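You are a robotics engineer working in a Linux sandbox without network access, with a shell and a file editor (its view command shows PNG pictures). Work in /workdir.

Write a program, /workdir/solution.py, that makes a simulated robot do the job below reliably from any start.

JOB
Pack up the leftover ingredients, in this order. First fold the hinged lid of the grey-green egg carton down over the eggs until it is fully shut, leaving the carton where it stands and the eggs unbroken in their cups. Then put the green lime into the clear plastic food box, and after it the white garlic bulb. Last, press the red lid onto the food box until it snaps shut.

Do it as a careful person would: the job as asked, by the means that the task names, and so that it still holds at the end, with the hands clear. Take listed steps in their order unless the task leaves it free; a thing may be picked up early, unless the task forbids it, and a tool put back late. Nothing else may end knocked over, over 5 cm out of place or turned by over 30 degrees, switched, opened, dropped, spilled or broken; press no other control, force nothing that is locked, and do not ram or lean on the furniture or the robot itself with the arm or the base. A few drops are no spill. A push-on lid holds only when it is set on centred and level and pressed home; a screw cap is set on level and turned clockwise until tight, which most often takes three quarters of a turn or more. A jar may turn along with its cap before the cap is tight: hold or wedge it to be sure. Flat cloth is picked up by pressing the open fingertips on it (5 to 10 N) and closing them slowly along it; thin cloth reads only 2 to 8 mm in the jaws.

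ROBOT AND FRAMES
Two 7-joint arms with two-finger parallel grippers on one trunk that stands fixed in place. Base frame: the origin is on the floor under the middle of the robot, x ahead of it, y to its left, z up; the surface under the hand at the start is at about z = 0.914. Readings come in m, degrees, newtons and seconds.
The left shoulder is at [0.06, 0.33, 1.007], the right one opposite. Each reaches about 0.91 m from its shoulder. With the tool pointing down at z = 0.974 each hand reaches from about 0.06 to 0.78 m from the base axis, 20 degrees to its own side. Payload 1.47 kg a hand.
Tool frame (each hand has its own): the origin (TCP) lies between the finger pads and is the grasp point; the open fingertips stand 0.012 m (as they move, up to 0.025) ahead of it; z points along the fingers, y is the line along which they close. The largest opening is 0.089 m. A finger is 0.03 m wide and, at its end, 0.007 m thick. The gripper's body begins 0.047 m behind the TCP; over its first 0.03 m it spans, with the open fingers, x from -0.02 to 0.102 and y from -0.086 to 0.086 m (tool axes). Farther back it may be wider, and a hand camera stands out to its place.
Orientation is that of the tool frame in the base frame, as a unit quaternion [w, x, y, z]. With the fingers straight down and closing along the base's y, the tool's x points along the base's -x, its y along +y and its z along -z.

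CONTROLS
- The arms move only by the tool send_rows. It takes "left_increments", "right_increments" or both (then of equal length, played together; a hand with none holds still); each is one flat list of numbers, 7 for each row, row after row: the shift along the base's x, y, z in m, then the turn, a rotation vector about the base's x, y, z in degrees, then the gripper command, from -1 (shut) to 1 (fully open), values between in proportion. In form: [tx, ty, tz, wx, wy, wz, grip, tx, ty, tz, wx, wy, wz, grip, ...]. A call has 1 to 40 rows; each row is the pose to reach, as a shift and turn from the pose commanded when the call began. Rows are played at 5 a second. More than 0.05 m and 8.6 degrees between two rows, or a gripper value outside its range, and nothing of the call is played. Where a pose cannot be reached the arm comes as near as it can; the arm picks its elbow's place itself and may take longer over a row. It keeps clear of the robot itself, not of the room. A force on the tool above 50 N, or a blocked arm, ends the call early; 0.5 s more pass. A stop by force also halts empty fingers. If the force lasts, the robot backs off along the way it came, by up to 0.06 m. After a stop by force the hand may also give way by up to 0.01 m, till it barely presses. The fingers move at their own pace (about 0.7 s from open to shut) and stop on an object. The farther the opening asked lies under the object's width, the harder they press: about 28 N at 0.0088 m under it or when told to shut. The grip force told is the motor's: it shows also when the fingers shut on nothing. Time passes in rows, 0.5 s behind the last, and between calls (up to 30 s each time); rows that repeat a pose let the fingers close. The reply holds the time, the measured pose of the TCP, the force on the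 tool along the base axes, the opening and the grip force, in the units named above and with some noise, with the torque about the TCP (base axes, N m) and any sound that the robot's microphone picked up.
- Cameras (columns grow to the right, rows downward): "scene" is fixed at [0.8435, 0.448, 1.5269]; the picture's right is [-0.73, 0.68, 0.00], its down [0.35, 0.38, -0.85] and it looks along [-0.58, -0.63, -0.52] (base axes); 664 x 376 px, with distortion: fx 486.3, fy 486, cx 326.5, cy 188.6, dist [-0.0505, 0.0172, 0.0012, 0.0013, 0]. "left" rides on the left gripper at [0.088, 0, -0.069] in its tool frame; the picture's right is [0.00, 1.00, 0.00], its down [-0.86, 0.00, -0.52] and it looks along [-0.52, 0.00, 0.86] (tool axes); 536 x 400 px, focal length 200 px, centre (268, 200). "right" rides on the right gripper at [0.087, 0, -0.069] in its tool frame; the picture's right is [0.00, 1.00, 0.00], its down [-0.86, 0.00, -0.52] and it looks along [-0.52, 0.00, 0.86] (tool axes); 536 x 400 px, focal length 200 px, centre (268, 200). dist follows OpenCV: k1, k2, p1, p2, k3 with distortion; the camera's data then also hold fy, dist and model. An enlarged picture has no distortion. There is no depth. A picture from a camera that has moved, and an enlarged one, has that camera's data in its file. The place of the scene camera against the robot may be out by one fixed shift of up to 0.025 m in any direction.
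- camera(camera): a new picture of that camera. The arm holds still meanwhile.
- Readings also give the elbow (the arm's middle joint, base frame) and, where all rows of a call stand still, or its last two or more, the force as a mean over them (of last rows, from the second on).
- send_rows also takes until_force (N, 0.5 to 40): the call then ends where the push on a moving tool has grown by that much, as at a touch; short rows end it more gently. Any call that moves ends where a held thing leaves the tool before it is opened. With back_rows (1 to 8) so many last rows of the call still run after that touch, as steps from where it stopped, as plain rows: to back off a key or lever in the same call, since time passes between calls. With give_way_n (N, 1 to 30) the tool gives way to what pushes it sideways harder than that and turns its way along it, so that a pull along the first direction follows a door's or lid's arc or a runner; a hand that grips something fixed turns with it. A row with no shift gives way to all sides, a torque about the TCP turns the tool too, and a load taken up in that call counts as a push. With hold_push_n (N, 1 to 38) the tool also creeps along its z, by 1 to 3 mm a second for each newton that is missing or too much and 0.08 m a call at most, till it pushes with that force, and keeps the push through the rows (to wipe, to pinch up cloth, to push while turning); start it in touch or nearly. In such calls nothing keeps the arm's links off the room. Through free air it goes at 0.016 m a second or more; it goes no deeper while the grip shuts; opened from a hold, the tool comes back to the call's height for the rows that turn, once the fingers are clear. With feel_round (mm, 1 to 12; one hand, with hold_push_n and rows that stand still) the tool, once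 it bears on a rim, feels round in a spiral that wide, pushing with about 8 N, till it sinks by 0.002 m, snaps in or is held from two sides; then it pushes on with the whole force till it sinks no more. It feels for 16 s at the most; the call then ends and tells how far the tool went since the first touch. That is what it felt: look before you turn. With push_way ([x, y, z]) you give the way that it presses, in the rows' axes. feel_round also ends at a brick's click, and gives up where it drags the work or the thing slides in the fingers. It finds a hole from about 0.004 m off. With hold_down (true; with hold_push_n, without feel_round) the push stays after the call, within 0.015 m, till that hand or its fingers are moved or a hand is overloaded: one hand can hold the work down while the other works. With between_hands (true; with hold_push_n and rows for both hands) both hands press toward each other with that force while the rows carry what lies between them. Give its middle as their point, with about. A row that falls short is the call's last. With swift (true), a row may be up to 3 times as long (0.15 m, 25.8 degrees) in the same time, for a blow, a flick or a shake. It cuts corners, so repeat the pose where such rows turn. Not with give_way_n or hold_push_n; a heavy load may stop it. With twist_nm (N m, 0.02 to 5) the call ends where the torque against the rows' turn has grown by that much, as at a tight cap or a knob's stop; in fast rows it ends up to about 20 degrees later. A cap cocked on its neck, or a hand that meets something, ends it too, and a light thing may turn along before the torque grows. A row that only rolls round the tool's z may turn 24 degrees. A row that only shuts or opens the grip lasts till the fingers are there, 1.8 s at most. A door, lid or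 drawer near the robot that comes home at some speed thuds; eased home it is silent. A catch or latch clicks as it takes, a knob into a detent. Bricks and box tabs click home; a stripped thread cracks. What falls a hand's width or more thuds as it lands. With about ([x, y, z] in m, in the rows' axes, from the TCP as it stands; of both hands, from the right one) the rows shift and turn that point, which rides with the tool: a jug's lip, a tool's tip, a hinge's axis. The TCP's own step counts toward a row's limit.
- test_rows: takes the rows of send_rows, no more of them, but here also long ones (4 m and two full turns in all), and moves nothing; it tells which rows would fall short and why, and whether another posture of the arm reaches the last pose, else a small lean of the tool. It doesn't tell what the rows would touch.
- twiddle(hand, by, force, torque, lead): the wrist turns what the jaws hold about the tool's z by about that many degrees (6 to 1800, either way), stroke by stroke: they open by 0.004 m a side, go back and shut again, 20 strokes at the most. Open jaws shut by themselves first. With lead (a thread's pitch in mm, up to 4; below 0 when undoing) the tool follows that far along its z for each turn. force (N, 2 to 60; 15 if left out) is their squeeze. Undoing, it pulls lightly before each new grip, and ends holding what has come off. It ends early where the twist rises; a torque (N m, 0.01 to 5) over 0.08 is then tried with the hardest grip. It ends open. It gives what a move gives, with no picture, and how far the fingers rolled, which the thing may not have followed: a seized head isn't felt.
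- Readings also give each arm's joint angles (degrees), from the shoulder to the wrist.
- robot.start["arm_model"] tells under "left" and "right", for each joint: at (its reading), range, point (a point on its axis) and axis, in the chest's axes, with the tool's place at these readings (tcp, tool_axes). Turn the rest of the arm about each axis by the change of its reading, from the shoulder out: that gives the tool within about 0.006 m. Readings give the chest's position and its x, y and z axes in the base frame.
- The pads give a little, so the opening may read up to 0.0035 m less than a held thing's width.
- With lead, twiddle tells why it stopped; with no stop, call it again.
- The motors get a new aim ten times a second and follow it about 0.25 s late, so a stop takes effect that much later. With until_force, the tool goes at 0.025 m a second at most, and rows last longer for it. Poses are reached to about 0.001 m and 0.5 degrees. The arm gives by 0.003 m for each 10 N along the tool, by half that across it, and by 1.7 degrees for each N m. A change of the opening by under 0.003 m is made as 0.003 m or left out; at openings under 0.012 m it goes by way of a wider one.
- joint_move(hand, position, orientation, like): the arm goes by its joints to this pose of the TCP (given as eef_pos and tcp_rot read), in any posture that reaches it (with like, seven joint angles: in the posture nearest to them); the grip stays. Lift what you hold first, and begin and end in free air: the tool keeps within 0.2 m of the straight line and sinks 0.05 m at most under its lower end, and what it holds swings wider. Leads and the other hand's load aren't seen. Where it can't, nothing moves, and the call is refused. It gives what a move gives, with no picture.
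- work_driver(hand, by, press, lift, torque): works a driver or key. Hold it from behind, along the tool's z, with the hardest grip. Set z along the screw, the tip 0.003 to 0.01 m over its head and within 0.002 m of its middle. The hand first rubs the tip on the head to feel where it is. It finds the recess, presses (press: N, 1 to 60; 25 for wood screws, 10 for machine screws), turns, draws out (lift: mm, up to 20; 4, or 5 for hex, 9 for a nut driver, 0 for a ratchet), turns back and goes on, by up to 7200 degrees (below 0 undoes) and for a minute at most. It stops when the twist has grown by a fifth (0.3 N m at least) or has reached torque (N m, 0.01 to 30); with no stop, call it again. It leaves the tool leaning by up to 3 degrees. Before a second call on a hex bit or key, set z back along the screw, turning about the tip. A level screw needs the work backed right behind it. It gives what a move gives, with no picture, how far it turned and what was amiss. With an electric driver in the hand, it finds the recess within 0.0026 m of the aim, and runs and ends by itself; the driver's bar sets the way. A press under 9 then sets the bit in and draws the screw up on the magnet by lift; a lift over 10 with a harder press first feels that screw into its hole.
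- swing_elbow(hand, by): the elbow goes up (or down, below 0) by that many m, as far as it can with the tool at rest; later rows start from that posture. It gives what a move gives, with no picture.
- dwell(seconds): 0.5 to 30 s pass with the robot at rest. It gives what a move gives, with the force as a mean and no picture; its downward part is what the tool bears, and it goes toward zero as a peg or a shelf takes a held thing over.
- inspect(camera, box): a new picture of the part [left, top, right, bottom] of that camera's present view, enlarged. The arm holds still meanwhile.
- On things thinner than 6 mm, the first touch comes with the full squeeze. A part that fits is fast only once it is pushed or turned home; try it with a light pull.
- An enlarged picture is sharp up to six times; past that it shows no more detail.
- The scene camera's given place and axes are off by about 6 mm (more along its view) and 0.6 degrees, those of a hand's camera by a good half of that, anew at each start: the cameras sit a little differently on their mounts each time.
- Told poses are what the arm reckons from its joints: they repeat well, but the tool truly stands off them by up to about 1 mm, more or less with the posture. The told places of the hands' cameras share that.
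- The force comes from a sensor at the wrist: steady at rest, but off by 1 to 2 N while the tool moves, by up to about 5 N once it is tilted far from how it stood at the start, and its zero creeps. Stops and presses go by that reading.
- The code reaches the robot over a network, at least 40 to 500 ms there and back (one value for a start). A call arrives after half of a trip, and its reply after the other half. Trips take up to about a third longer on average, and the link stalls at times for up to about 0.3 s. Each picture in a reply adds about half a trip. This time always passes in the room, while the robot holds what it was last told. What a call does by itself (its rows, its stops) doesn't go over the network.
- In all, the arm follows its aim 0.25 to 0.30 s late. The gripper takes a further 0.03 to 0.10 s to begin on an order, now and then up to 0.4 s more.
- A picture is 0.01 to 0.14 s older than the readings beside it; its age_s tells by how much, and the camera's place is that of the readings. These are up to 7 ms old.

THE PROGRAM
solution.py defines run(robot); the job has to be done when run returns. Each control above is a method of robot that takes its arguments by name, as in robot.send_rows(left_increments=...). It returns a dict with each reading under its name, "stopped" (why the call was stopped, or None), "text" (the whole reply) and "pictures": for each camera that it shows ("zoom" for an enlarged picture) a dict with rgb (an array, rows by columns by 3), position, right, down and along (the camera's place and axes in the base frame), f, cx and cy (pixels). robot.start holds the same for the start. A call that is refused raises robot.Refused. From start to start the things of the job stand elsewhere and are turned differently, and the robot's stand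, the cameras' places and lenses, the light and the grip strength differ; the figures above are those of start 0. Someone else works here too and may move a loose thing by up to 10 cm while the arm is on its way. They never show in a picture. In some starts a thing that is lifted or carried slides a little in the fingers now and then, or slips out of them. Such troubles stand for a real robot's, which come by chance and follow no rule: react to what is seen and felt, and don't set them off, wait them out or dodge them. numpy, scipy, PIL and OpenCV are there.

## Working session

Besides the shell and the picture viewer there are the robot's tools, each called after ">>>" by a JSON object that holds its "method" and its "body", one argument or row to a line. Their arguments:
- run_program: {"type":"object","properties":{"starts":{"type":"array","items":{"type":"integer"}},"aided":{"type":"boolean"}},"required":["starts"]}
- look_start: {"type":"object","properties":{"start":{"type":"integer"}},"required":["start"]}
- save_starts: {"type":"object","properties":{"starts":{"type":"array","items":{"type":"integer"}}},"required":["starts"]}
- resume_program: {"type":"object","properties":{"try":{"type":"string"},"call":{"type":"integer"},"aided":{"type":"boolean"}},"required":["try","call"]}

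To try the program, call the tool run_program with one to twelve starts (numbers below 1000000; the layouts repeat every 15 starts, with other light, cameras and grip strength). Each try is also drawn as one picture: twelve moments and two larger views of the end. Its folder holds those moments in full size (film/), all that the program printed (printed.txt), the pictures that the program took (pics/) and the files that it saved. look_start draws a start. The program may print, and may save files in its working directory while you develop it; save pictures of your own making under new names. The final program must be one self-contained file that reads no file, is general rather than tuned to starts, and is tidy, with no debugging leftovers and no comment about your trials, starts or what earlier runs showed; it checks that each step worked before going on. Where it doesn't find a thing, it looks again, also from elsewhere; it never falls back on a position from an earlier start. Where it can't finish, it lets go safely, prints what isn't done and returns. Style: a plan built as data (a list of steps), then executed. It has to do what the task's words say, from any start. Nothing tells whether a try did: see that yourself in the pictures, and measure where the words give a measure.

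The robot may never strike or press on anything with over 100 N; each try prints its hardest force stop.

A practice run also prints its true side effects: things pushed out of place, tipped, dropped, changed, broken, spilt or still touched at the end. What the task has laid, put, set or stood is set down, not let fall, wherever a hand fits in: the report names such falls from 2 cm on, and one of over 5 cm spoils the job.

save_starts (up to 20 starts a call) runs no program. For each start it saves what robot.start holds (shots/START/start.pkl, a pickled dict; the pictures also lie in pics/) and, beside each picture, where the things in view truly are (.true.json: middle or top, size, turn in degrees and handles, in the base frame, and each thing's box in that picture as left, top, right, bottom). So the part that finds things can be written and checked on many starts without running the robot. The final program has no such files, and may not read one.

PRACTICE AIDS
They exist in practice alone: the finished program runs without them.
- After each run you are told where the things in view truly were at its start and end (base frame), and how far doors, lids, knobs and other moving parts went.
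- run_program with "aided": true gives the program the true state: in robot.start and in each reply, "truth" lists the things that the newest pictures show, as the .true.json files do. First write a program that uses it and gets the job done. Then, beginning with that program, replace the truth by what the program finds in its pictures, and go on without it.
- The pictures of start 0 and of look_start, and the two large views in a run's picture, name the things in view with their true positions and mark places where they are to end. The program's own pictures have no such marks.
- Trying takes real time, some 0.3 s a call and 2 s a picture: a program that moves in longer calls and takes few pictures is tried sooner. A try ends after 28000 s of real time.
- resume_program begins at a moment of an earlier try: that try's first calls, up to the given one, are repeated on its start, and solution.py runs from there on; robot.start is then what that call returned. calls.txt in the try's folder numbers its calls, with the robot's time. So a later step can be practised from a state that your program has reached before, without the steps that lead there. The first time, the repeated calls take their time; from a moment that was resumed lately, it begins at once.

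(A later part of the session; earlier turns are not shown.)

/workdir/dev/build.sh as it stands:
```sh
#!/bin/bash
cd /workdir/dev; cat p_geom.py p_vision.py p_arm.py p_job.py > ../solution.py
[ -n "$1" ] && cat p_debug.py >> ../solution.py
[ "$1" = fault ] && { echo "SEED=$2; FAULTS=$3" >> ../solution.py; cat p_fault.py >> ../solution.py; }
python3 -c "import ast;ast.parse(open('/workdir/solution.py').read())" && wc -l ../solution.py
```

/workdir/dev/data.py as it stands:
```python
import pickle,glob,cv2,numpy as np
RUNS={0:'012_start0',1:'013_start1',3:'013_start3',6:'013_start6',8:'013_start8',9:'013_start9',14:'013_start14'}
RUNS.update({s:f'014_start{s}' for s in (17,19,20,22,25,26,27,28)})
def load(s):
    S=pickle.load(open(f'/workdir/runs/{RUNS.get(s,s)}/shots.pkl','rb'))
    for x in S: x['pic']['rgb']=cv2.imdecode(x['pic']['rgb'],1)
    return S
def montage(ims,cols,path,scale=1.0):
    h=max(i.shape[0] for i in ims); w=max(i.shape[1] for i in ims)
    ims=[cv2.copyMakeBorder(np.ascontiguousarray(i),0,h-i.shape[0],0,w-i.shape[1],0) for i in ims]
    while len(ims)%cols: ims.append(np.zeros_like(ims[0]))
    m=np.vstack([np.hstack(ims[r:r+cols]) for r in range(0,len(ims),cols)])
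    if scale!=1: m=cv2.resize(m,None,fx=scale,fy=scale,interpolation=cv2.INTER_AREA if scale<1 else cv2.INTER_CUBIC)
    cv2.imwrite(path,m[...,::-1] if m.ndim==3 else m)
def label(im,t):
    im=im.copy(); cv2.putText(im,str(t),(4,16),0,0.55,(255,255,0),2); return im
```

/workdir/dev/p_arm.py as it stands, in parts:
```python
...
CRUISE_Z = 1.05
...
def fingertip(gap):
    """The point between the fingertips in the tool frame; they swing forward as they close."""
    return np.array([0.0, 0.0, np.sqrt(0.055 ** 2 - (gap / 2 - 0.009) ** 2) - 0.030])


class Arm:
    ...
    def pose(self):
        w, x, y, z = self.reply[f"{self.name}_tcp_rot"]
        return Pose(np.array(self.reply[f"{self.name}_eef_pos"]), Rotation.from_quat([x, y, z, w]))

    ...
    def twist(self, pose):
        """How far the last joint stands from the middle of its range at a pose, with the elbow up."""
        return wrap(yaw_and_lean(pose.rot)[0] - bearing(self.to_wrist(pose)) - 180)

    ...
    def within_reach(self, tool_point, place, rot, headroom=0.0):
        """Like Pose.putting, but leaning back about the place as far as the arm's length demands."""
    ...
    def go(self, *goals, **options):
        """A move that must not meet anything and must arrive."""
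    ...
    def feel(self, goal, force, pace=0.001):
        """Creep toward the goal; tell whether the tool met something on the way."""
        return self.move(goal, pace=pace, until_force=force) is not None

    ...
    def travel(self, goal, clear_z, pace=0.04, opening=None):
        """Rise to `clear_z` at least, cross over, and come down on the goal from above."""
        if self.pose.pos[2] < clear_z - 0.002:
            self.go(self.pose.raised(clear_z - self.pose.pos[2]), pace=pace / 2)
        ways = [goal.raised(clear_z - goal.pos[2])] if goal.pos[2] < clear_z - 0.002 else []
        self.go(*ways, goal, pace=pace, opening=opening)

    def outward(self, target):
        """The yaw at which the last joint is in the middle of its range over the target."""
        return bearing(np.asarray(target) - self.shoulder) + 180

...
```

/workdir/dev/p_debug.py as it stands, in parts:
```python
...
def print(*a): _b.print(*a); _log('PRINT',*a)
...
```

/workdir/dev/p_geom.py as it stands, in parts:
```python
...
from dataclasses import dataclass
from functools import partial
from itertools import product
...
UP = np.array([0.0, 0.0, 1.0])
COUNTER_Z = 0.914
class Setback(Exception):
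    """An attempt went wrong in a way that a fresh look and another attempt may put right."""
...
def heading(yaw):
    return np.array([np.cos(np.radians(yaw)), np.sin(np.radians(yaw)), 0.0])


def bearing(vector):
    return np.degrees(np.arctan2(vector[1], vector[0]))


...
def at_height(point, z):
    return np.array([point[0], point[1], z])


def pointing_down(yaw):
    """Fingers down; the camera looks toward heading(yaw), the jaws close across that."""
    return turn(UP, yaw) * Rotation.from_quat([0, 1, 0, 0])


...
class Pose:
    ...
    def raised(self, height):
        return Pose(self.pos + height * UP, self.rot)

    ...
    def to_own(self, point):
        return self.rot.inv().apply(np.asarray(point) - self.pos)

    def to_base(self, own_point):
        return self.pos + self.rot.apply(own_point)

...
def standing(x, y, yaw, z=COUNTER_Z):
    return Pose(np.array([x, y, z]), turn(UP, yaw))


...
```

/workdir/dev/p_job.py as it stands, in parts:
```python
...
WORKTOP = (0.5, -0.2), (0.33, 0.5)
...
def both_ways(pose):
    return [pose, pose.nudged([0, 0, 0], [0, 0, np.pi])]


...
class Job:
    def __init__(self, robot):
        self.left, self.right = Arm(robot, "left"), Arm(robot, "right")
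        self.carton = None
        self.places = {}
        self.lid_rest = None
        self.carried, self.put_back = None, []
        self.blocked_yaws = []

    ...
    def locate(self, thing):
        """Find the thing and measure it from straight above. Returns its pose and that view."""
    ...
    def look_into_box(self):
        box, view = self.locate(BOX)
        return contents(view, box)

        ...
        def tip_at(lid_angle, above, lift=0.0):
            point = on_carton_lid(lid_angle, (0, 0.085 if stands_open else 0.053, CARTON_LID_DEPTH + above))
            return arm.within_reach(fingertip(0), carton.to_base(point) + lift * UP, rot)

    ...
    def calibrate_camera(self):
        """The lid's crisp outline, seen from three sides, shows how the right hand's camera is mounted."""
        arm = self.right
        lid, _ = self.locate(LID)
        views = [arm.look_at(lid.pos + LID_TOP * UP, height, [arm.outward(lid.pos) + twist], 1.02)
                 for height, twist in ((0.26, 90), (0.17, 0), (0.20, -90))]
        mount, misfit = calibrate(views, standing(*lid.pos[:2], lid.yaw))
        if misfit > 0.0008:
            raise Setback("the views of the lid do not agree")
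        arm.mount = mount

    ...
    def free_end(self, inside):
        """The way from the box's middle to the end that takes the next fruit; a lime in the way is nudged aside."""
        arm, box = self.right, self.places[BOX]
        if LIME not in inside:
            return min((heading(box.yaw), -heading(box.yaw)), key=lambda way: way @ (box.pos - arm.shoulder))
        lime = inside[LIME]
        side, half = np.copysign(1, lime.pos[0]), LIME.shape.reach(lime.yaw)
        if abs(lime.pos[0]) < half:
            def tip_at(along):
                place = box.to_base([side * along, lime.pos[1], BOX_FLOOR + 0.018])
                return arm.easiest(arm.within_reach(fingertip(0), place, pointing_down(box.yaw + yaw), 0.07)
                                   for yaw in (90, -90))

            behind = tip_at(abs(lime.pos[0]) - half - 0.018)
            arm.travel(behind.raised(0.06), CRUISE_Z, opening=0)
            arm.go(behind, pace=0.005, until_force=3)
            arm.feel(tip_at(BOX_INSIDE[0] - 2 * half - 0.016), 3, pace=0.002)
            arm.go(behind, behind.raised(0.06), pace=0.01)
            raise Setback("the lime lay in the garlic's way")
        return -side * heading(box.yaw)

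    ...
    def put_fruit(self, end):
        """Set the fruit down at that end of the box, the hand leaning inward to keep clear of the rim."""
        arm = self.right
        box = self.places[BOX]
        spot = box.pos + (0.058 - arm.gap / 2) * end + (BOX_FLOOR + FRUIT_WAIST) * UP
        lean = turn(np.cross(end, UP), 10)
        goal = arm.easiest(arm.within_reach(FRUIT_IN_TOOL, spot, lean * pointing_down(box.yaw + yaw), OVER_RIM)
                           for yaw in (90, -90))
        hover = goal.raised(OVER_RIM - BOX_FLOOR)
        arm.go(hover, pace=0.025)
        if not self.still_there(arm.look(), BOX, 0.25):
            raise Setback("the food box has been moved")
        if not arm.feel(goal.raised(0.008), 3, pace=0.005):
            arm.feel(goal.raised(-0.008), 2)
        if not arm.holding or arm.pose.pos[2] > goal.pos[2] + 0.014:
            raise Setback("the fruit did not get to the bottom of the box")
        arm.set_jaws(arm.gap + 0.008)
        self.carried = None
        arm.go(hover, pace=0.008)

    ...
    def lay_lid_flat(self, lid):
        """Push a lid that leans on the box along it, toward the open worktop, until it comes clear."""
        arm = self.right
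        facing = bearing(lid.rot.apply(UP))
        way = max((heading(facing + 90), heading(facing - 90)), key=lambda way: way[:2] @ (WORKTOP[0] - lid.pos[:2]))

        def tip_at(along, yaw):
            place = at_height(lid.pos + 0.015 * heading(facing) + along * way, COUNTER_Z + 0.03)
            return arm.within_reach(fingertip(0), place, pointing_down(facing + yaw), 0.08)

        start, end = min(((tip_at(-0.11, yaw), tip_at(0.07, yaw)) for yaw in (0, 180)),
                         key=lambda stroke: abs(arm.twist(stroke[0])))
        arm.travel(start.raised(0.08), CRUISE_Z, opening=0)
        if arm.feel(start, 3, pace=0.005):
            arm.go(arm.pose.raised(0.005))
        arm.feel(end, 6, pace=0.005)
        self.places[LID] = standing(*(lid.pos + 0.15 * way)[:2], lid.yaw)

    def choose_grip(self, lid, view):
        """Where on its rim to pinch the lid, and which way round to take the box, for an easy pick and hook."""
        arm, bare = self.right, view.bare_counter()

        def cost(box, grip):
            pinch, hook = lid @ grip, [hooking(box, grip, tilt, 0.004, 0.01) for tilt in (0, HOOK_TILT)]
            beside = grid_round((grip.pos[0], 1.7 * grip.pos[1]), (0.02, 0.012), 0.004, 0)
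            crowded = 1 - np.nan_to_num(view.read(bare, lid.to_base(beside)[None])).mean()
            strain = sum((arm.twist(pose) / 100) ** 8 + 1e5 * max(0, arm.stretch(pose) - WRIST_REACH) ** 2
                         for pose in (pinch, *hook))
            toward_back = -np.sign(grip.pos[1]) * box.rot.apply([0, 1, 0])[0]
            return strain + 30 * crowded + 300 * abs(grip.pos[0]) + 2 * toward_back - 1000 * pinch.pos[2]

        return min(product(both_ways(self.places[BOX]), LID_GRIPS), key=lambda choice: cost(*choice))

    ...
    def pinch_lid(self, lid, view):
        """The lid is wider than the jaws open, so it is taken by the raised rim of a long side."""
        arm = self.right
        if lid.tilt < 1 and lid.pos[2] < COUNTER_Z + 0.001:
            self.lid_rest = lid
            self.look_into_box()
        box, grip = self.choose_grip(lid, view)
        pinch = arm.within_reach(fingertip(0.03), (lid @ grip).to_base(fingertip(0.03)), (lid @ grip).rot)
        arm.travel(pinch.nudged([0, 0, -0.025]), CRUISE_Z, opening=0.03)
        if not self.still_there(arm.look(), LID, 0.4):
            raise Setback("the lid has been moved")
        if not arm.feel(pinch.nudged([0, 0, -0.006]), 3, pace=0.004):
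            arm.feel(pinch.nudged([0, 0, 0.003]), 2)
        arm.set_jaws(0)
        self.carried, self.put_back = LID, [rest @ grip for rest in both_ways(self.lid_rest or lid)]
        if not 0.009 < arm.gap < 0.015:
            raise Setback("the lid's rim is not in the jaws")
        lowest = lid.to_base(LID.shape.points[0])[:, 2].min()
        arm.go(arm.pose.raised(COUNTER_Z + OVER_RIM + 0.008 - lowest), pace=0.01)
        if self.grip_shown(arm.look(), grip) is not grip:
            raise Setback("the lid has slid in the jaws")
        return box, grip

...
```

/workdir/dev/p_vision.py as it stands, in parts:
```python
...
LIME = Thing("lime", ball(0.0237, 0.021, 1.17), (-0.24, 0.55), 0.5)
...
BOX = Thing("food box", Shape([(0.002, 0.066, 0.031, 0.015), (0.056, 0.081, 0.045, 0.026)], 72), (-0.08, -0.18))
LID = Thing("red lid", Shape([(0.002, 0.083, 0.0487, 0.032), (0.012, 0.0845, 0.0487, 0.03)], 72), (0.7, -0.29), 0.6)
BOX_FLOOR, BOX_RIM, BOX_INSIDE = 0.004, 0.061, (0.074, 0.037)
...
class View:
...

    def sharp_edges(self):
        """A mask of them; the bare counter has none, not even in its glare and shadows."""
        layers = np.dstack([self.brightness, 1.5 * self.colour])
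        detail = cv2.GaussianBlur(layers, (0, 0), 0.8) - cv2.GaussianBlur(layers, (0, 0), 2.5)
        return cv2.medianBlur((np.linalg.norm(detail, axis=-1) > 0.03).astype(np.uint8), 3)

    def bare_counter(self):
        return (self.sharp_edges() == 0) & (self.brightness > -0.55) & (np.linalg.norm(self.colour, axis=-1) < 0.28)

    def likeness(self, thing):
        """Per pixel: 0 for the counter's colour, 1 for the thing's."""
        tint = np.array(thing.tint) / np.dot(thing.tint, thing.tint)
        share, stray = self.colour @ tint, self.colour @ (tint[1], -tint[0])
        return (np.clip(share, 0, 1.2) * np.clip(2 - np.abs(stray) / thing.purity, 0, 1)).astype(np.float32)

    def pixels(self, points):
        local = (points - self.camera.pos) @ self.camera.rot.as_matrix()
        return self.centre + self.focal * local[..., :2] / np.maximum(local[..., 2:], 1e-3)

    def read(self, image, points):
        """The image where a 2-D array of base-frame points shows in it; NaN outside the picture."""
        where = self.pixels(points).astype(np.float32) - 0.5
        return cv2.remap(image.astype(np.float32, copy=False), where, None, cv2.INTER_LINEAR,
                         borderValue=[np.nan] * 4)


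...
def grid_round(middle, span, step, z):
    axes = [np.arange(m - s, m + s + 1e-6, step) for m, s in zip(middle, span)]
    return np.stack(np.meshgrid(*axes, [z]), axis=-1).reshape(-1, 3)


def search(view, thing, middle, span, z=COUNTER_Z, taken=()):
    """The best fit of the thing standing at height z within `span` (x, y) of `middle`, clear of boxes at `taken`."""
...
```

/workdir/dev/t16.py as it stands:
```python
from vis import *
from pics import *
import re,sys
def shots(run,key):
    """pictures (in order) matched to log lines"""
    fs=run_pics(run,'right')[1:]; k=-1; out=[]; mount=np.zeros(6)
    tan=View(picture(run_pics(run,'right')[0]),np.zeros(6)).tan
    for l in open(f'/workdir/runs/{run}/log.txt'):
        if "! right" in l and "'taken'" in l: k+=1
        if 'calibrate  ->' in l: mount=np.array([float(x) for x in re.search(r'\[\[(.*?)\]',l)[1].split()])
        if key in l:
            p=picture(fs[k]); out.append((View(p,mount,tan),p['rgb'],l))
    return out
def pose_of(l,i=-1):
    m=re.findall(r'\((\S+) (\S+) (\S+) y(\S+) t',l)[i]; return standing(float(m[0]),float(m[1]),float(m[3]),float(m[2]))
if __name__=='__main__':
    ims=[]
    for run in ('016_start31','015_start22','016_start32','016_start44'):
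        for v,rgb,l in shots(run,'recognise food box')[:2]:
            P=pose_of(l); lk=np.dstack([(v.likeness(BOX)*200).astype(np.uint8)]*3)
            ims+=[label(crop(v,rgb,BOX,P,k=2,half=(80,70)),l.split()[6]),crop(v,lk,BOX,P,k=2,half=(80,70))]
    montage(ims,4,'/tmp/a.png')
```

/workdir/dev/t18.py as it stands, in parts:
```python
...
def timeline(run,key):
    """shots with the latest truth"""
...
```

```bash
cd /workdir; cat dev/t18.py dev/vis.py dev/pics.py; ls runs/016_start33; ls runs/016_start33/pics | head -8; tail -20 runs/016_start33/printed.txt
```

```text
from t16 import *
def timeline(run,key):
    """shots with the latest truth"""
    fs=run_pics(run,'right')[1:]; k=-1; out=[]; mount=np.zeros(6); T={}
    tan=View(picture(run_pics(run,'right')[0]),np.zeros(6)).tan; prev=None
    for l in open(f'/workdir/runs/{run}/log.txt'):
        if "! right" in l and "'taken'" in l: k+=1
        if 'calibrate  ->' in l: mount=np.array([float(x) for x in re.search(r'\[\[(.*?)\]',l)[1].split()])
        m=re.search(r'truth (.*?) \[(.*?)\] (\S+) (\S+)',l)
        if m: T[m[1]]=(np.array(eval('['+m[2]+']')),float(m[3]),float(m[4]))
        if key in l:
            p=picture(fs[k]); out.append((View(p,mount,tan),p['rgb'],l,dict(T),prev))
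        prev=l
    return out
if __name__=='__main__':
    ims=[]
    for run in sorted(r for r in os.listdir('../runs') if r[:3] in('021',)):
        seen=set()
        for v,rgb,l,T,prev in timeline(run,'contents'):
            box=pose_of(prev); g=T['garlic bulb']; inb=(np.abs(box.to_own(g[0])[:2])<(0.07,0.04)).all()
            spots=grid_round((0, 0), (0.05, 0.012), 0.002, BOX_FLOOR); c=contents(v,box)
            if LIME in c: spots = spots[np.linalg.norm(spots - c[LIME].pos, axis=1) > 0.035]
            r=ribs(v,box.to_base(spots)).max()
            print(run,l.split()[0],'in' if inb else '--','tilt',g[2],'ribs %.4f'%r,'lime' if LIME in c else '',(np.abs(box.to_own(T['lime'][0])[:2])<(0.07,0.04)).all())
            if inb and g[2]>15 and g[2] not in seen: seen.add(g[2]); ims.append(label(crop(v,rgb,BOX,box,k=2,half=(100,70)),'%s %.3f'%(run[-2:],r)))
        for v,rgb,l,T,prev in timeline(run,'recognise garlic'):
            g=T['garlic bulb']
            if g[2]>15 and 'None' not in l: print('   counter',run,g,l.strip()); ims.append(label(crop(v,rgb,GARLIC,pose_of(l),k=2,half=(100,70)),l.split()[6]))
    montage(ims,3,'/tmp/a.png')
from data import *
exec(''.join(open(f'/workdir/dev/p_{n}.py').read() for n in ('geom','vision','arm','job')))
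TH={'lime':LIME,'garlic bulb':GARLIC,'food box':BOX,'lid':LID}
def tpose(x,name):
    t=x['truth'][name]; return standing(*t['centre'][:2],t['yaw'],t['foot_top_z'][0])
def draw(view,rgb,thing,pose,col=(0,255,255),k=1,off=(0,0)):
    P=view.pixels(pose.to_base(thing.shape.outline(pose.to_own(view.camera.pos))))
    for p in P: cv2.circle(rgb,tuple((((p-off)*k-0.5)*16).round().astype(int)),16,col,-1,cv2.LINE_AA,4)
def crop(view,rgb,thing,pose,k=3,half=(65,50)):
    c=view.pixels(pose.pos+UP*thing.shape.height/2).round().astype(int)
    im=cv2.copyMakeBorder(rgb,300,300,300,300,0)[c[1]+300-half[1]:c[1]+300+half[1],c[0]+300-half[0]:c[0]+300+half[0]]
    im=cv2.resize(im,None,fx=k,fy=k,interpolation=cv2.INTER_CUBIC); draw(view,im,thing,pose,k=k,off=c-half); return im
import json,glob,cv2,numpy as np,os
def picture(path):
    j=json.load(open(path[:-4]+'.json')); j['rgb']=np.ascontiguousarray(cv2.imread(path)[...,::-1]); return j
def run_pics(run,cam='right'):
    return sorted(glob.glob(f'/workdir/runs/{run}/pics/*_{cam}.png'))
calls.txt
film
film.png
log.txt
pics
printed.txt
solution.py
000_left.json
000_left.png
000_right.json
000_right.png
000_scene.json
000_scene.png
004_left.json
004_left.png
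press the red lid onto the food box: the right hand did not get through: stopped in row 9 (right hand): the held thing left the tool; the commanded pose is now the measured one
All done.
```

```bash
cd /workdir/dev; cat > t20.py <<'E'
from t18 import *
ims=[]
for run in sorted(r for r in os.listdir('../runs') if r[:3] in('015','016','021')):
    tl=timeline(run,'contents')
    if not tl: continue
    v,rgb,l,T,prev=tl[-1]; box=pose_of(prev); bare=v.bare_counter(); out=[]
    for side in (1,-1):
        for z,y in ((0.02,0.058),(0.03,0.06)):
            strip=grid_round((0,side*y),(0.07,0.006),0.003,z)
            out.append(1-np.nan_to_num(v.read(bare,box.to_base(strip)[None])).mean())
    print(run,int(run.split('start')[1])%15,np.round(out,2),'+y side x',round(box.rot.apply([0,1,0])[0],1))
    if int(run.split('start')[1])%15 in (1,2,5) and run[:3]!='015':
        im=rgb.copy(); im[~bare]=im[~bare]*0.6
        for side in (1,-1):
            for p in v.pixels(box.to_base(grid_round((0,side*0.058),(0.07,0.006),0.006,0.02))): cv2.circle(im,tuple(p.astype(int)),1,(255,0,0),-1)
        ims.append(label(im,run))
montage(ims,3,'/tmp/a.png')
E
python3 t20.py
```

```text
015_start19 4 [0.   0.   0.49 0.61] +y side x 0.0
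015_start22 7 [0.41 0.72 0.17 0.19] +y side x -0.5
015_start28 13 [0.61 0.59 0.   0.  ] +y side x -0.9
015_start8 8 [0.68 0.73 0.   0.  ] +y side x -1.0
016_start31 1 [0.77 0.42 0.75 0.69] +y side x -1.0
016_start32 2 [0.   0.   0.56 0.69] +y side x -0.1
016_start33 3 [0.   0.   0.56 0.64] +y side x -0.0
016_start34 4 [0.   0.   0.44 0.61] +y side x 0.0
016_start35 5 [0.44 0.57 0.   0.  ] +y side x -1.0
016_start36 6 [0.41 0.66 0.   0.  ] +y side x -0.7
016_start39 9 [0.37 0.56 0.   0.  ] +y side x 0.0
016_start40 10 [0.59 0.6  0.01 0.03] +y side x -0.2
016_start41 11 [0.45 0.5  0.02 0.05] +y side x -0.4
016_start42 12 [0.33 0.39 0.   0.  ] +y side x -0.3
016_start44 14 [0.23 0.3  0.43 0.48] +y side x -0.9
021_start30 0 [0.47 0.46 0.   0.  ] +y side x -0.9
021_start46 1 [0.85 0.72 0.69 0.68] +y side x -1.0
021_start47 2 [0.   0.   0.31 0.6 ] +y side x -0.1
021_start48 3 [0.   0.   0.42 0.61] +y side x -0.1
021_start49 4 [0.   0.   0.46 0.5 ] +y side x 0.0
021_start50 5 [0.65 0.64 0.   0.  ] +y side x -1.0
021_start51 6 [0.43 0.66 0.   0.  ] +y side x -0.7
021_start52 7 [0.46 0.66 0.18 0.2 ] +y side x -0.5
021_start53 8 [0.87 0.8  0.   0.  ] +y side x -1.0
021_start54 9 [0.   0.   0.4  0.52] +y side x -0.0
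021_start55 10 [0.56 0.53 0.   0.03] +y side x -0.2
021_start56 11 [0.38 0.47 0.05 0.07] +y side x -0.4
```

View /tmp/a.png

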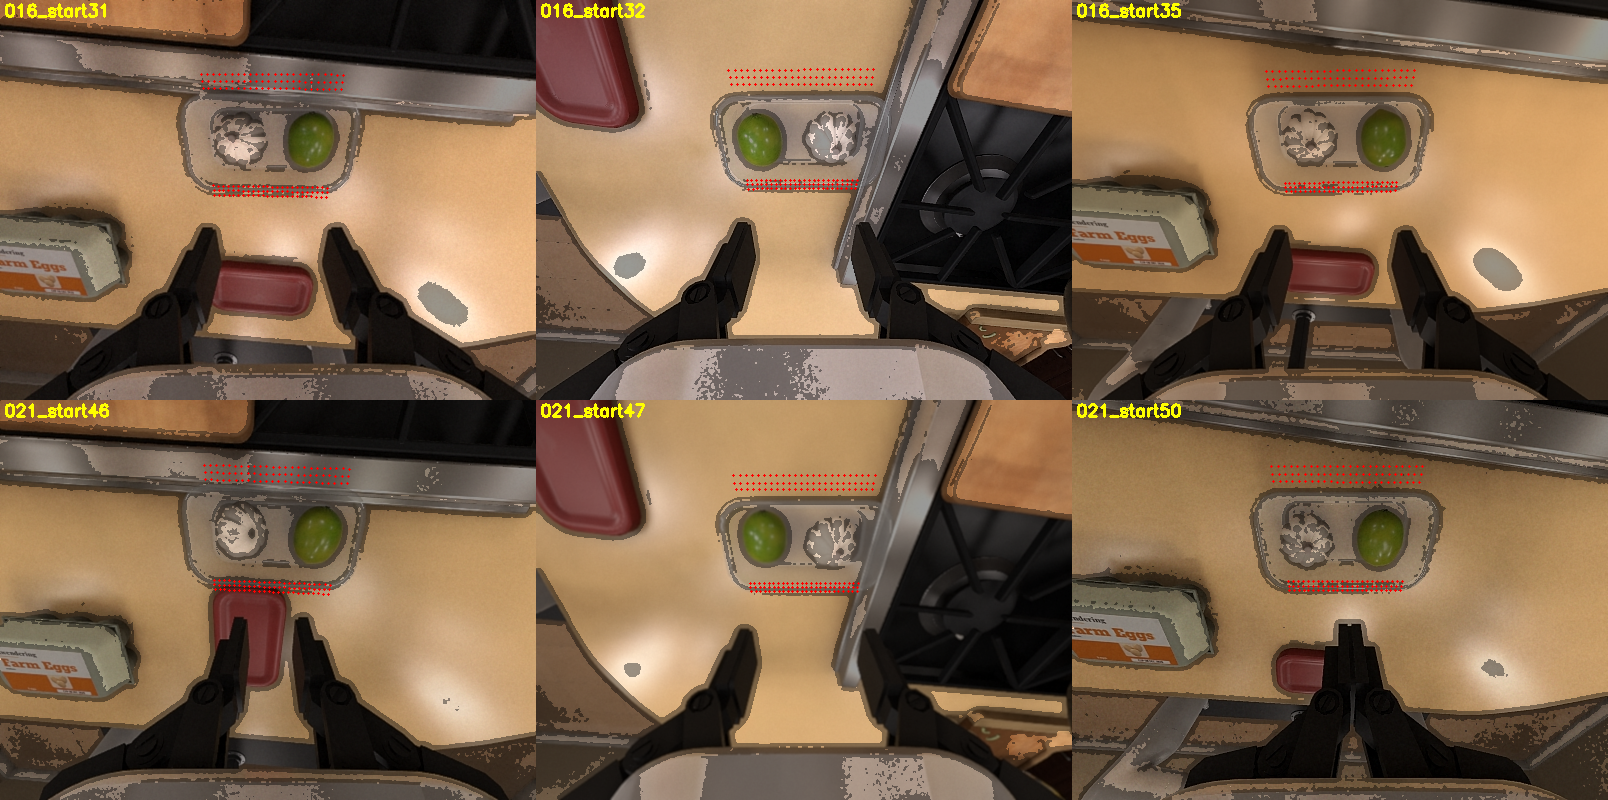

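```bash
cd /workdir/dev; sed -i 's/for z,y in ((0.02,0.058),(0.03,0.06)):/for z,y in ((0.061,0.055),):/; s/strip=grid_round((0,side\*y),(0.07,0.006),0.003,z)/strip=grid_round((0,side*y),(0.06,0.003),0.003,z)/' t20.py; python3 t20.py; cd ..; for d in runs/01[56]* runs/02*; do echo -n "$(basename $d) L$(( ${d##*start} % 15 )): "; grep -E "feel.* t(19|20)\.[0-9]\) " $d/log.txt | awk '{printf "%s/%s ", $5, $NF}'; echo; done 2>/dev/null | grep True
```

```text
015_start19 4 [0. 0.] +y side x 0.0
015_start22 7 [0.   0.17] +y side x -0.5
015_start28 13 [0.09 0.  ] +y side x -0.9
015_start8 8 [0.43 0.  ] +y side x -1.0
016_start31 1 [0.   0.68] +y side x -1.0
016_start32 2 [0.   0.08] +y side x -0.1
016_start33 3 [0. 0.] +y side x -0.0
016_start34 4 [0. 0.] +y side x 0.0
016_start35 5 [0. 0.] +y side x -1.0
016_start36 6 [0. 0.] +y side x -0.7
016_start39 9 [0. 0.] +y side x 0.0
016_start40 10 [0.   0.03] +y side x -0.2
016_start41 11 [0.   0.04] +y side x -0.4
016_start42 12 [0. 0.] +y side x -0.3
016_start44 14 [0.   0.35] +y side x -0.9
021_start30 0 [0. 0.] +y side x -0.9
021_start46 1 [0.66 0.67] +y side x -1.0
021_start47 2 [0.   0.12] +y side x -0.1
021_start48 3 [0. 0.] +y side x -0.1
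021_start49 4 [0. 0.] +y side x 0.0
021_start50 5 [0. 0.] +y side x -1.0
021_start51 6 [0. 0.] +y side x -0.7
021_start52 7 [0.   0.17] +y side x -0.5
021_start53 8 [0.36 0.  ] +y side x -1.0
021_start54 9 [0. 0.] +y side x -0.0
021_start55 10 [0.   0.02] +y side x -0.2
021_start56 11 [0.   0.06] +y side x -0.4
021_start46 L1: 0.0035/True 0.0040/True 
022_start61 L1: 0.0005/False 0.0023/True 0.0061/True 
```

```bash
cd /workdir/dev; cp p_job.py p_job.bak1; python3 - <<'E'
import re
s=open('p_job.py').read()
old=s[s.index("            def tip_at(along):\n                place = box.to_base"):s.index('            raise Setback("the lime lay in the garlic\'s way")')]
new='''            start, end = (box.to_base([side * along, lime.pos[1], BOX_FLOOR + 0.018])
                          for along in (abs(lime.pos[0]) - half - 0.018, BOX_INSIDE[0] - 2 * half - 0.016))
            self.right.shove(start, end, 3)
'''
s=s.replace(old,new)
s=s.replace('''        arm, box = self.right, self.places[BOX]
        if LIME not in inside:
            return min((heading(box.yaw), -heading(box.yaw)), key=lambda way: way @ (box.pos - arm.shoulder))''','''        box = self.places[BOX]
        if LIME not in inside:
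            return min((heading(box.yaw), -heading(box.yaw)), key=lambda way: way @ (box.pos - self.right.shoulder))''')
old=s[s.index('        arm = self.right\n        facing = bearing'):s.index('    def choose_grip')]
new='''        facing = bearing(lid.rot.apply(UP))
        way = max((heading(facing + 90), heading(facing - 90)), key=lambda way: way[:2] @ (WORKTOP[0] - lid.pos[:2]))
        middle = at_height(lid.pos + 0.015 * heading(facing), COUNTER_Z + 0.03)
        self.right.shove(middle - 0.11 * way, middle + 0.07 * way, 6)
        self.places[LID] = standing(*(lid.pos + 0.15 * way)[:2], lid.yaw)

    def free_box(self):
        """Hooking the lid on shifts the box a little, so it is drawn off anything that it stands against."""
        box, view = self.locate(BOX)
        box = max(both_ways(box), key=lambda pose: pose.to_own(self.right.shoulder)[1])
        behind = box.to_base(grid_round((0, -0.055), (0.06, 0.003), 0.003, BOX_RIM))
        if not self.box_drawn and view.clutter(behind) > 0.5:
            self.box_drawn = True
            self.right.shove(*(box.to_base([0, across, BOX_RIM - 0.008]) for across in (0.025, 0.05)), 5)
            self.locate(BOX)

'''
s=s.replace(old,new)
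s=s.replace('''        arm, bare = self.right, view.bare_counter()

''','''        arm = self.right

''')
s=s.replace('''            beside = grid_round((grip.pos[0], 1.7 * grip.pos[1]), (0.02, 0.012), 0.004, 0)
            crowded = 1 - np.nan_to_num(view.read(bare, lid.to_base(beside)[None])).mean()
''','''            crowded = view.clutter(lid.to_base(grid_round((grip.pos[0], 1.7 * grip.pos[1]), (0.02, 0.012), 0.004, 0)))
''')
s=s.replace('''            self.lid_rest = lid
            self.look_into_box()
''','''            self.lid_rest = lid
            self.free_box()
''')
s=s.replace('''        self.lid_rest = None
''','''        self.lid_rest, self.box_drawn = None, False
''')
open('p_job.py','w').write(s)
s=open('p_vision.py').read()
old=s[s.index("    def bare_counter(self):"):s.index("    def likeness(self")]
new='''    def clutter(self, points):
        """The share of the points at which anything but the bare counter shows."""
        bare = (self.sharp_edges == 0) & (self.brightness > -0.55) & (np.linalg.norm(self.colour, axis=-1) < 0.28)
        return 1 - np.nan_to_num(self.read(bare, points[None])).mean()

'''
s=s.replace(old,new).replace("    def sharp_edges(self):","    @cached_property\n    def sharp_edges(self):").replace("sharp_edges()","sharp_edges")
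open('p_vision.py','w').write(s)
s=open('p_geom.py').read().replace("from functools import partial","from functools import cached_property, partial"); open('p_geom.py','w').write(s)
s=open('p_arm.py').read()
s=s.replace('''    def outward(self, target):''','''    def shove(self, start, end, force):
        """Push from one place toward another with the flat of the shut fingertips, then lift them off."""
        way = bearing(end - start)
        first, last = min(([self.within_reach(fingertip(0), place, pointing_down(way + yaw), 0.07) for place in (start, end)]
                           for yaw in (90, -90)), key=lambda stroke: abs(self.twist(stroke[0])))
        self.travel(first.raised(0.07), CRUISE_Z, opening=0)
        if self.feel(first, 3, pace=0.005):
            self.go(self.pose.raised(0.005))
        self.feel(last, force, pace=0.003)
        clear = Pose(self.pose.pos - 0.006 * heading(way), self.pose.rot)
        self.go(clear, clear.raised(0.06), pace=0.01)

    def outward(self, target):''')
open('p_arm.py','w').write(s)
E
sed -n '/def free_end/,/def pick_fruit/p' p_job.py; ./build.sh dbg
```

```text
    def free_end(self, inside):
        """The way from the box's middle to the end that takes the next fruit; a lime in the way is nudged aside."""
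        box = self.places[BOX]
        if LIME not in inside:
            return min((heading(box.yaw), -heading(box.yaw)), key=lambda way: way @ (box.pos - self.right.shoulder))
        lime = inside[LIME]
        side, half = np.copysign(1, lime.pos[0]), LIME.shape.reach(lime.yaw)
        if abs(lime.pos[0]) < half:
            start, end = (box.to_base([side * along, lime.pos[1], BOX_FLOOR + 0.018])
                          for along in (abs(lime.pos[0]) - half - 0.018, BOX_INSIDE[0] - 2 * half - 0.016))
            self.right.shove(start, end, 3)
            raise Setback("the lime lay in the garlic's way")
        return -side * heading(box.yaw)

    def pick_fruit(self, fruit):
1017 ../solution.py
```

>>> {"method": "run_program", "body": {
  "starts": [76,91,106,121,77,89],
  "aided": true
}}

```text
start 76: the program ran to its end; ended at 221 s after 104 calls; force stops 0; side effects: none; picture: runs/023_start76/film.png
truly, at the start (base frame, m): egg box lid middle [0.593, 0.18, 1.007], turned to 75.0 degrees (shut 0.0, open 150.0); lime middle [0.588, -0.416, 0.937], turned -10.0 degrees; food box middle [0.701, -0.092, 0.944], turned 94.0 degrees; garlic bulb middle [0.583, -0.057, 0.94], turned -141.0 degrees; egg middle [0.505, 0.18, 0.947], turned 180.0 degrees; egg middle [0.505, 0.23, 0.947], turned 180.0 degrees; lid middle [0.462, -0.1, 0.922], turned -90.0 degrees; egg box middle [0.53, 0.18, 0.931], turned -90.0 degrees; egg middle [0.555, 0.18, 0.947], turned 180.0 degrees; egg middle [0.555, 0.23, 0.947], turned 180.0 degrees
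truly, at the end (base frame, m): egg box lid middle [0.53, 0.18, 0.973], turned to -0.0 degrees (shut 0.0, open 150.0); lid middle [0.689, -0.091, 0.973], turned 96.0 degrees; burner cap middle [0.92, -0.198, 0.929], turned -90.0 degrees; egg box middle [0.53, 0.18, 0.931], turned -90.0 degrees; oval serving platter middle [0.982, 0.114, 0.996], turned -97.0 degrees; big wooden board middle [1.008, 0.099, 0.96], turned -90.0 degrees; wok side grate middle [1.057, -0.197, 0.927], turned -90.0 degrees
truly, parts that move: egg box lid turns from 0 (shut) to 150 (open) degrees: 75 at the start, -0 to 75 on the way, -0 at the end
All done.

start 91: the program ran to its end; ended at 215 s after 101 calls; force stops 0; side effects: none; picture: runs/023_start91/film.png
truly, at the start (base frame, m): egg box lid middle [0.593, 0.18, 1.007], turned to 75.0 degrees (shut 0.0, open 150.0); lime middle [0.588, -0.416, 0.937], turned -10.0 degrees; food box middle [0.701, -0.092, 0.944], turned 94.0 degrees; garlic bulb middle [0.583, -0.057, 0.94], turned -141.0 degrees; egg middle [0.505, 0.18, 0.947], turned 180.0 degrees; egg middle [0.505, 0.231, 0.947], turned 180.0 degrees; lid middle [0.462, -0.1, 0.922], turned -90.0 degrees; egg middle [0.555, 0.18, 0.947], turned 180.0 degrees; egg box middle [0.53, 0.18, 0.931], turned -90.0 degrees; egg middle [0.555, 0.231, 0.947], turned 180.0 degrees
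truly, at the end (base frame, m): egg box lid middle [0.53, 0.18, 0.973], turned to -0.0 degrees (shut 0.0, open 150.0); food box middle [0.688, -0.096, 0.944], turned 95.0 degrees; lid middle [0.688, -0.096, 0.973], turned 95.0 degrees; burner cap middle [0.92, -0.198, 0.929], turned -90.0 degrees; egg box middle [0.53, 0.18, 0.931], turned -90.0 degrees; oval serving platter middle [0.982, 0.114, 0.996], turned -97.0 degrees; big wooden board middle [1.007, 0.099, 0.96], turned -90.0 degrees
truly, parts that move: egg box lid turns from 0 (shut) to 150 (open) degrees: 75 at the start, -0 to 75 on the way, -0 at the end
All done.

start 106: the program ran to its end; ended at 190 s after 103 calls; force stops 0; side effects: none; picture: runs/023_start106/film.png
truly, at the start (base frame, m): egg box lid middle [0.593, 0.18, 1.007], turned to 75.0 degrees (shut 0.0, open 150.0); lime middle [0.588, -0.416, 0.937], turned -10.0 degrees; food box middle [0.701, -0.092, 0.944], turned 94.0 degrees; garlic bulb middle [0.583, -0.057, 0.94], turned -141.0 degrees; lid middle [0.462, -0.1, 0.922], turned -90.0 degrees; egg middle [0.505, 0.18, 0.947], turned 180.0 degrees; egg middle [0.505, 0.23, 0.947], turned 180.0 degrees; egg box middle [0.53, 0.18, 0.931], turned -90.0 degrees; egg middle [0.555, 0.18, 0.947], turned 180.0 degrees; egg middle [0.555, 0.23, 0.947], turned 180.0 degrees
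truly, at the end (base frame, m): egg box lid middle [0.53, 0.18, 0.973], turned to -0.0 degrees (shut 0.0, open 150.0); food box middle [0.688, -0.096, 0.944], turned 93.0 degrees; lid middle [0.688, -0.096, 0.973], turned 93.0 degrees; egg box middle [0.53, 0.18, 0.931], turned -90.0 degrees; big wooden board middle [1.008, 0.099, 0.96], turned -90.0 degrees
truly, parts that move: egg box lid turns from 0 (shut) to 150 (open) degrees: 75 at the start, -0 to 75 on the way, -0 at the end
All done.

start 121: the program ran to its end; ended at 206 s after 101 calls; force stops 0; side effects: none; picture: runs/023_start121/film.png
truly, at the start (base frame, m): egg box lid middle [0.593, 0.18, 1.007], turned to 75.0 degrees (shut 0.0, open 150.0); lime middle [0.588, -0.416, 0.937], turned -10.0 degrees; food box middle [0.701, -0.092, 0.944], turned 94.0 degrees; garlic bulb middle [0.583, -0.057, 0.94], turned -141.0 degrees; lid middle [0.462, -0.1, 0.922], turned -90.0 degrees; egg middle [0.505, 0.18, 0.947], turned 180.0 degrees; egg middle [0.505, 0.231, 0.947], turned 180.0 degrees; egg box middle [0.53, 0.18, 0.931], turned -90.0 degrees; egg middle [0.555, 0.18, 0.947], turned 180.0 degrees; egg middle [0.555, 0.231, 0.947], turned 180.0 degrees
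truly, at the end (base frame, m): egg box lid middle [0.53, 0.18, 0.973], turned to -0.0 degrees (shut 0.0, open 150.0); food box middle [0.69, -0.093, 0.944], turned 95.0 degrees; lid middle [0.69, -0.093, 0.973], turned 95.0 degrees; burner cap middle [0.92, -0.198, 0.929], turned -90.0 degrees; egg box middle [0.53, 0.18, 0.931], turned -90.0 degrees; oval serving platter middle [0.982, 0.114, 0.996], turned -97.0 degrees; big wooden board middle [1.007, 0.099, 0.96], turned -90.0 degrees; wok side grate middle [1.058, -0.197, 0.927], turned -90.0 degrees
truly, parts that move: egg box lid turns from 0 (shut) to 150 (open) degrees: 75 at the start, -0 to 75 on the way, -0 at the end
All done.

start 77: the program ran to its end; ended at 178 s after 95 calls; force stops 0; side effects: none; picture: runs/023_start77/film.png
truly, at the start (base frame, m): egg box lid middle [0.543, 0.18, 1.007], turned to 75.0 degrees (shut 0.0, open 150.0); lime middle [0.476, -0.021, 0.937], turned -4.0 degrees; food box middle [0.61, -0.132, 0.944], turned 8.0 degrees; garlic bulb middle [0.48, -0.306, 0.94], turned -16.0 degrees; egg middle [0.455, 0.18, 0.947], turned 180.0 degrees; egg middle [0.455, 0.231, 0.947], turned 180.0 degrees; egg middle [0.505, 0.18, 0.947], turned 180.0 degrees; egg box middle [0.48, 0.18, 0.931], turned -90.0 degrees; egg middle [0.505, 0.231, 0.947], turned 180.0 degrees; lid middle [0.37, -0.068, 0.922], turned -90.0 degrees
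truly, at the end (base frame, m): egg box lid middle [0.48, 0.18, 0.973], turned to -0.0 degrees (shut 0.0, open 150.0); lime middle [0.56, -0.136, 0.941], turned 101.0 degrees; food box middle [0.606, -0.127, 0.944], turned 8.0 degrees; lid middle [0.606, -0.127, 0.973], turned -172.0 degrees; burner cap middle [0.87, -0.198, 0.929], turned -90.0 degrees; egg box middle [0.48, 0.18, 0.931], turned -90.0 degrees; wok side grate middle [1.008, -0.197, 0.927], turned -90.0 degrees
truly, parts that move: egg box lid turns from 0 (shut) to 150 (open) degrees: 75 at the start, -0 to 75 on the way, -0 at the end
All done.

start 89: the program ran to its end; ended at 232 s after 112 calls; force stops 0; side effects: none; picture: runs/023_start89/film.png
truly, at the start (base frame, m): egg box lid middle [0.543, 0.13, 1.007], turned to 75.0 degrees (shut 0.0, open 150.0); lime middle [0.457, -0.408, 0.937], turned -89.0 degrees; food box middle [0.621, -0.287, 0.944], turned -69.0 degrees; garlic bulb middle [0.551, -0.469, 0.94], turned -121.0 degrees; lid middle [0.37, -0.315, 0.922], turned -90.0 degrees; egg middle [0.455, 0.18, 0.947], turned 180.0 degrees; egg middle [0.505, 0.18, 0.947], turned 180.0 degrees; egg middle [0.455, 0.13, 0.947], turned 180.0 degrees; egg middle [0.505, 0.13, 0.947], turned 180.0 degrees; egg box middle [0.48, 0.13, 0.931], turned -90.0 degrees
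truly, at the end (base frame, m): egg box lid middle [0.48, 0.13, 0.973], turned to -0.0 degrees (shut 0.0, open 150.0); food box middle [0.626, -0.289, 0.944], turned -68.0 degrees; lid middle [0.626, -0.289, 0.973], turned 112.0 degrees; egg box middle [0.48, 0.13, 0.931], turned -90.0 degrees; wok side grate middle [1.007, -0.247, 0.927], turned -90.0 degrees
truly, parts that move: egg box lid turns from 0 (shut) to 150 (open) degrees: 75 at the start, -0 to 75 on the way, -0 at the end
put the garlic bulb into the food box: the fruit did not get to the bottom of the box
All done.
```

```bash
cd /workdir; for s in 76 91 106 121; do echo == $s; grep -E "feel|truth food|PRINT|push" runs/023_start$s/log.txt | tail -13 | cut -c1-130 | grep -vE "0\.95[0-9]+ y"; done | head -50; echo; grep -nE "feel|truth|PRINT|set_jaws|still_there|contents|left the" runs/023_start89/log.txt | sed -n '22,62p' | cut -c1-200
```

```text
== 76
 72   148       truth food box [0.686, -0.093, 0.944] 95.0 0
 84   175 feel left 0.0008 at (0.6341 -0.0959 1.0062 y-84.3 t20.1) -> False
 86   182 feel left 0.0055 at (0.6485 -0.0939 1.0044 y-84.7 t0.1) -> True
 91   189       truth food box [0.691, -0.089, 0.944] 95.0 0
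 94   198 feel left 0.0090 at (0.6882 -0.0875 1.0051 y5.4 t7.1) -> True
 95   201 push 12 z 1.0045 F [-2.2, -1.2, 12.3]  -> None
 96   205 push 20 z 1.0044 F [-4.6, -2.6, 19.1]  -> None
 97   209 push 28 z 1.0042 F [-6.1, -3.0, 26.4]  -> None
 98   212 push 38 z 1.0032 F [-10.2, -5.0, 36.3] heard: snap -> None
104   220       truth food box [0.689, -0.091, 0.944] 96.0 0
104   220 PRINT All done.
== 91
 67   141 feel left 0.0012 at (0.6720 -0.0984 0.9921 y94.5 t7.3) -> True
 69   144 feel left 0.0004 at (0.6496 -0.0993 0.9916 y94.5 t1.8) -> False
 72   151       truth food box [0.681, -0.096, 0.944] 94.0 0
 84   178 feel left 0.0004 at (0.6292 -0.1007 1.0067 y94.9 t19.9) -> False
 86   184 feel left 0.0052 at (0.6439 -0.0989 1.0040 y94.8 t0.1) -> True
 91   192       truth food box [0.687, -0.096, 0.944] 95.0 0
 94   201 feel left 0.0085 at (0.6844 -0.0969 1.0046 y5.0 t4.9) -> True
 95   205 push 12 z 1.0037 F [-2.5, -0.4, 11.0]  -> None
 96   208 push 20 z 1.0024 F [-4.8, -1.0, 19.4] heard: snap -> None
101   215       truth food box [0.688, -0.096, 0.944] 95.0 0
101   215 PRINT All done.
== 106
 69   125 feel left 0.0010 at (0.6487 -0.0999 0.9908 y93.9 t2.0) -> False
 72   130       truth food box [0.684, -0.096, 0.944] 94.0 0
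 84   154 feel left 0.0006 at (0.6305 -0.0990 1.0069 y93.8 t20.0) -> False
 86   160 feel left 0.0054 at (0.6443 -0.0989 1.0044 y93.0 t0.3) -> True
 91   166       truth food box [0.687, -0.097, 0.944] 93.0 0
 94   173 feel left 0.0084 at (0.6841 -0.0977 1.0046 y2.6 t4.8) -> True
 95   177 push 12 z 1.0039 F [-2.4, -1.4, 11.1]  -> None
 96   180 push 20 z 1.0037 F [-4.3, -2.0, 20.2]  -> None
 97   184 push 28 z 1.0026 F [-7.3, -2.9, 27.2] heard: snap -> None
103   190       truth food box [0.688, -0.096, 0.944] 93.0 0
103   190 PRINT All done.
== 121
 67   135 feel left 0.0021 at (0.6722 -0.0962 0.9932 y94.1 t7.0) -> True
 69   139 feel left 0.0012 at (0.6489 -0.0968 0.9923 y94.5 t2.2) -> False
 72   144       truth food box [0.685, -0.095, 0.944] 95.0 0
 84   171 feel left 0.0009 at (0.6322 -0.1005 1.0065 y-84.8 t20.2) -> False
 86   177 feel left 0.0052 at (0.6463 -0.0982 1.0051 y-85.2 t0.1) -> True
 91   184       truth food box [0.688, -0.094, 0.944] 95.0 0
 94   192 feel left 0.0094 at (0.6856 -0.0952 1.0055 y4.4 t6.0) -> True
 95   196 push 12 z 1.0048 F [-3.2, -1.6, 12.0]  -> None
 96   200 push 20 z 1.0039 F [-6.8, -3.5, 19.1] heard: snap -> None
101   205       truth food box [0.69, -0.093, 0.944] 95.0 0
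101   205 PRINT All done.

55: 51   107 set_jaws 0.000 gap 0.0547 at (0.5518 -0.4688 0.9477 y-15.1 t0.2) -> None
57: 54   112       truth garlic bulb [0.63, -0.314, 1.018] -84.0 10
58: 54   112 still_there food box 0.52 (0.6225 -0.2836 0.9140 y115.7 t0.0) was (0.6196 -0.2850 0.9140 y111.5 t0.0) -> True
59: 55   116 feel left 0.0154 at (0.6306 -0.3114 0.9748 y21.6 t9.8) -> True
60: 55   116 PRINT put the garlic bulb into the food box: the fruit did not get to the bottom of the box
61: 57   122 feel left 0.0009 at (0.5514 -0.4695 0.9622 y-15.2 t0.4) -> False
62: 58   127 feel left 0.0048 at (0.5524 -0.4687 0.9475 y-15.2 t0.3) -> True
63: 59   128 set_jaws 0.069 gap 0.0678 at (0.5523 -0.4687 0.9475 y-15.2 t0.3) -> None
65: 62   133       truth lime [0.609, -0.259, 0.941] 9.0 30
66: 62   133       truth garlic bulb [0.551, -0.47, 0.94] -120.0 0
68: 62   133 contents  -> {lime:(0.0288 -0.0007 0.0040 y62.0 t0.0)}
72: 66   142 still_there garlic bulb 0.58 (0.5530 -0.4690 0.9140 y134.9 t0.0) was (0.5512 -0.4695 0.9140 y135.0 t0.0) -> True
73: 67   145 feel left 0.0002 at (0.5514 -0.4695 0.9475 y-15.2 t0.2) -> False
74: 68   147 set_jaws 0.000 gap 0.0547 at (0.5514 -0.4692 0.9477 y-15.1 t0.2) -> None
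76: 71   152       truth garlic bulb [0.631, -0.313, 1.019] -83.0 9
77: 71   152 still_there food box 0.52 (0.6226 -0.2841 0.9140 y115.6 t0.0) was (0.6195 -0.2851 0.9140 y111.6 t0.0) -> True
78: 72   156 feel left 0.0013 at (0.6307 -0.3125 0.9590 y21.5 t10.0) -> False
79: 73   158 feel left 0.0106 at (0.6302 -0.3119 0.9540 y21.5 t10.0) -> True
80: 74   159 set_jaws 0.063 gap 0.0634 at (0.6302 -0.3116 0.9539 y21.6 t10.0) -> None
82: 78   164       truth lime [0.601, -0.247, 0.942] 13.0 6
83: 78   164       truth food box [0.621, -0.289, 0.944] -68.0 0
84: 78   164       truth garlic bulb [0.634, -0.319, 0.944] -85.0 0
86: 78   164 contents  -> {lime:(0.0459 0.0017 0.0040 y-105.3 t0.0), garlic bulb:(-0.0340 0.0020 0.0040 y0.0 t0.0)}
93: 84   174 still_there red lid 0.88 (0.3699 -0.3152 0.9140 y90.0 t0.0) was (0.3698 -0.3157 0.9140 y90.1 t0.0) -> True
94: 85   176 feel left 0.0004 at (0.4121 -0.3158 0.9585 y89.8 t0.2) -> False
95: 86   178 feel left 0.0026 at (0.4127 -0.3157 0.9516 y90.3 t0.2) -> True
96: 87   180 set_jaws 0.000 gap 0.0122 at (0.4127 -0.3157 0.9520 y90.3 t0.0) -> None
98: 89   182       truth lid [0.37, -0.315, 1.007] -90.0 0
101: 91   188       truth lid [0.623, -0.29, 1.026] 111.0 20
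103: 91   188 still_there food box 0.21 (0.6211 -0.2892 0.9140 y112.4 t0.0) was (0.6211 -0.2891 0.9140 y111.8 t0.0) -> True
104: 94   195 feel left 0.0007 at (0.5724 -0.3083 1.0065 y-68.1 t20.2) -> False
105: 96   200 feel left 0.0045 at (0.5865 -0.3029 1.0040 y-68.2 t0.1) -> True
106: 97   202 set_jaws 0.024 gap 0.0240 at (0.5865 -0.3029 1.0039 y-68.2 t0.1) -> None
108:101   207       truth lime [0.606, -0.247, 0.942] 13.0 5
109:101   207       truth food box [0.626, -0.289, 0.944] -68.0 0
110:101   207       truth garlic bulb [0.639, -0.319, 0.944] -85.0 0
111:101   207       truth lid [0.627, -0.289, 0.975] 112.0 0
114:103   209 still_there red lid 0.81 (0.6263 -0.2876 0.9653 y112.2 t1.1) was (0.6264 -0.2882 0.9653 y112.2 t1.1) -> True
115:104   215 feel left 0.0070 at (0.6258 -0.2883 1.0032 y22.0 t0.4) -> True
121:112   232       truth lime [0.605, -0.247, 0.942] 13.0 5
122:112   232       truth garlic bulb [0.638, -0.319, 0.944] -85.0 0
```

```bash
cd /workdir; for d in runs/01[56]* runs/02*; do l=$(grep -E "push .*snap" $d/log.txt 2>/dev/null| head -1); [ -n "$l" ] && echo "$(basename $d) L$(( ${d##*start} % 15 )) $(echo $l | cut -d' ' -f4-10)"; done | sort -k3 -n | awk '{print $1,$2,$3,$7,$8,$9}' | column -c 160
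```

```text
bash: column: command not found
```

```bash
cd /workdir; python3 - <<'E'
import glob,re,collections
R=collections.defaultdict(list)
for d in sorted(glob.glob('runs/01[56]*')+glob.glob('runs/02*')):
    for l in open(d+'/log.txt'):
        m=re.search(r'push (\d+) z (\S+) F \[(.*?)\].*snap',l)
        if m: s=int(d.split('start')[1]); R[s%15].append((s,int(m[1]))); break
for k in sorted(R): print(k,R[k])
E
```

```text
0 [(30, 28)]
1 [(31, 20), (46, 28), (61, 38), (106, 28), (121, 20), (76, 38), (91, 20)]
2 [(32, 28), (47, 20), (62, 28), (77, 28)]
3 [(33, 20), (48, 20), (63, 28)]
4 [(19, 20), (34, 28), (49, 20)]
5 [(35, 28), (65, 28)]
6 [(36, 28)]
7 [(22, 20), (52, 28)]
8 [(8, 28), (53, 28), (68, 28)]
9 [(39, 28), (54, 28)]
10 [(40, 28), (55, 20), (70, 38)]
11 [(41, 28), (56, 20)]
12 [(42, 28)]
13 [(28, 28)]
14 [(44, 20), (74, 28), (89, 28)]
```

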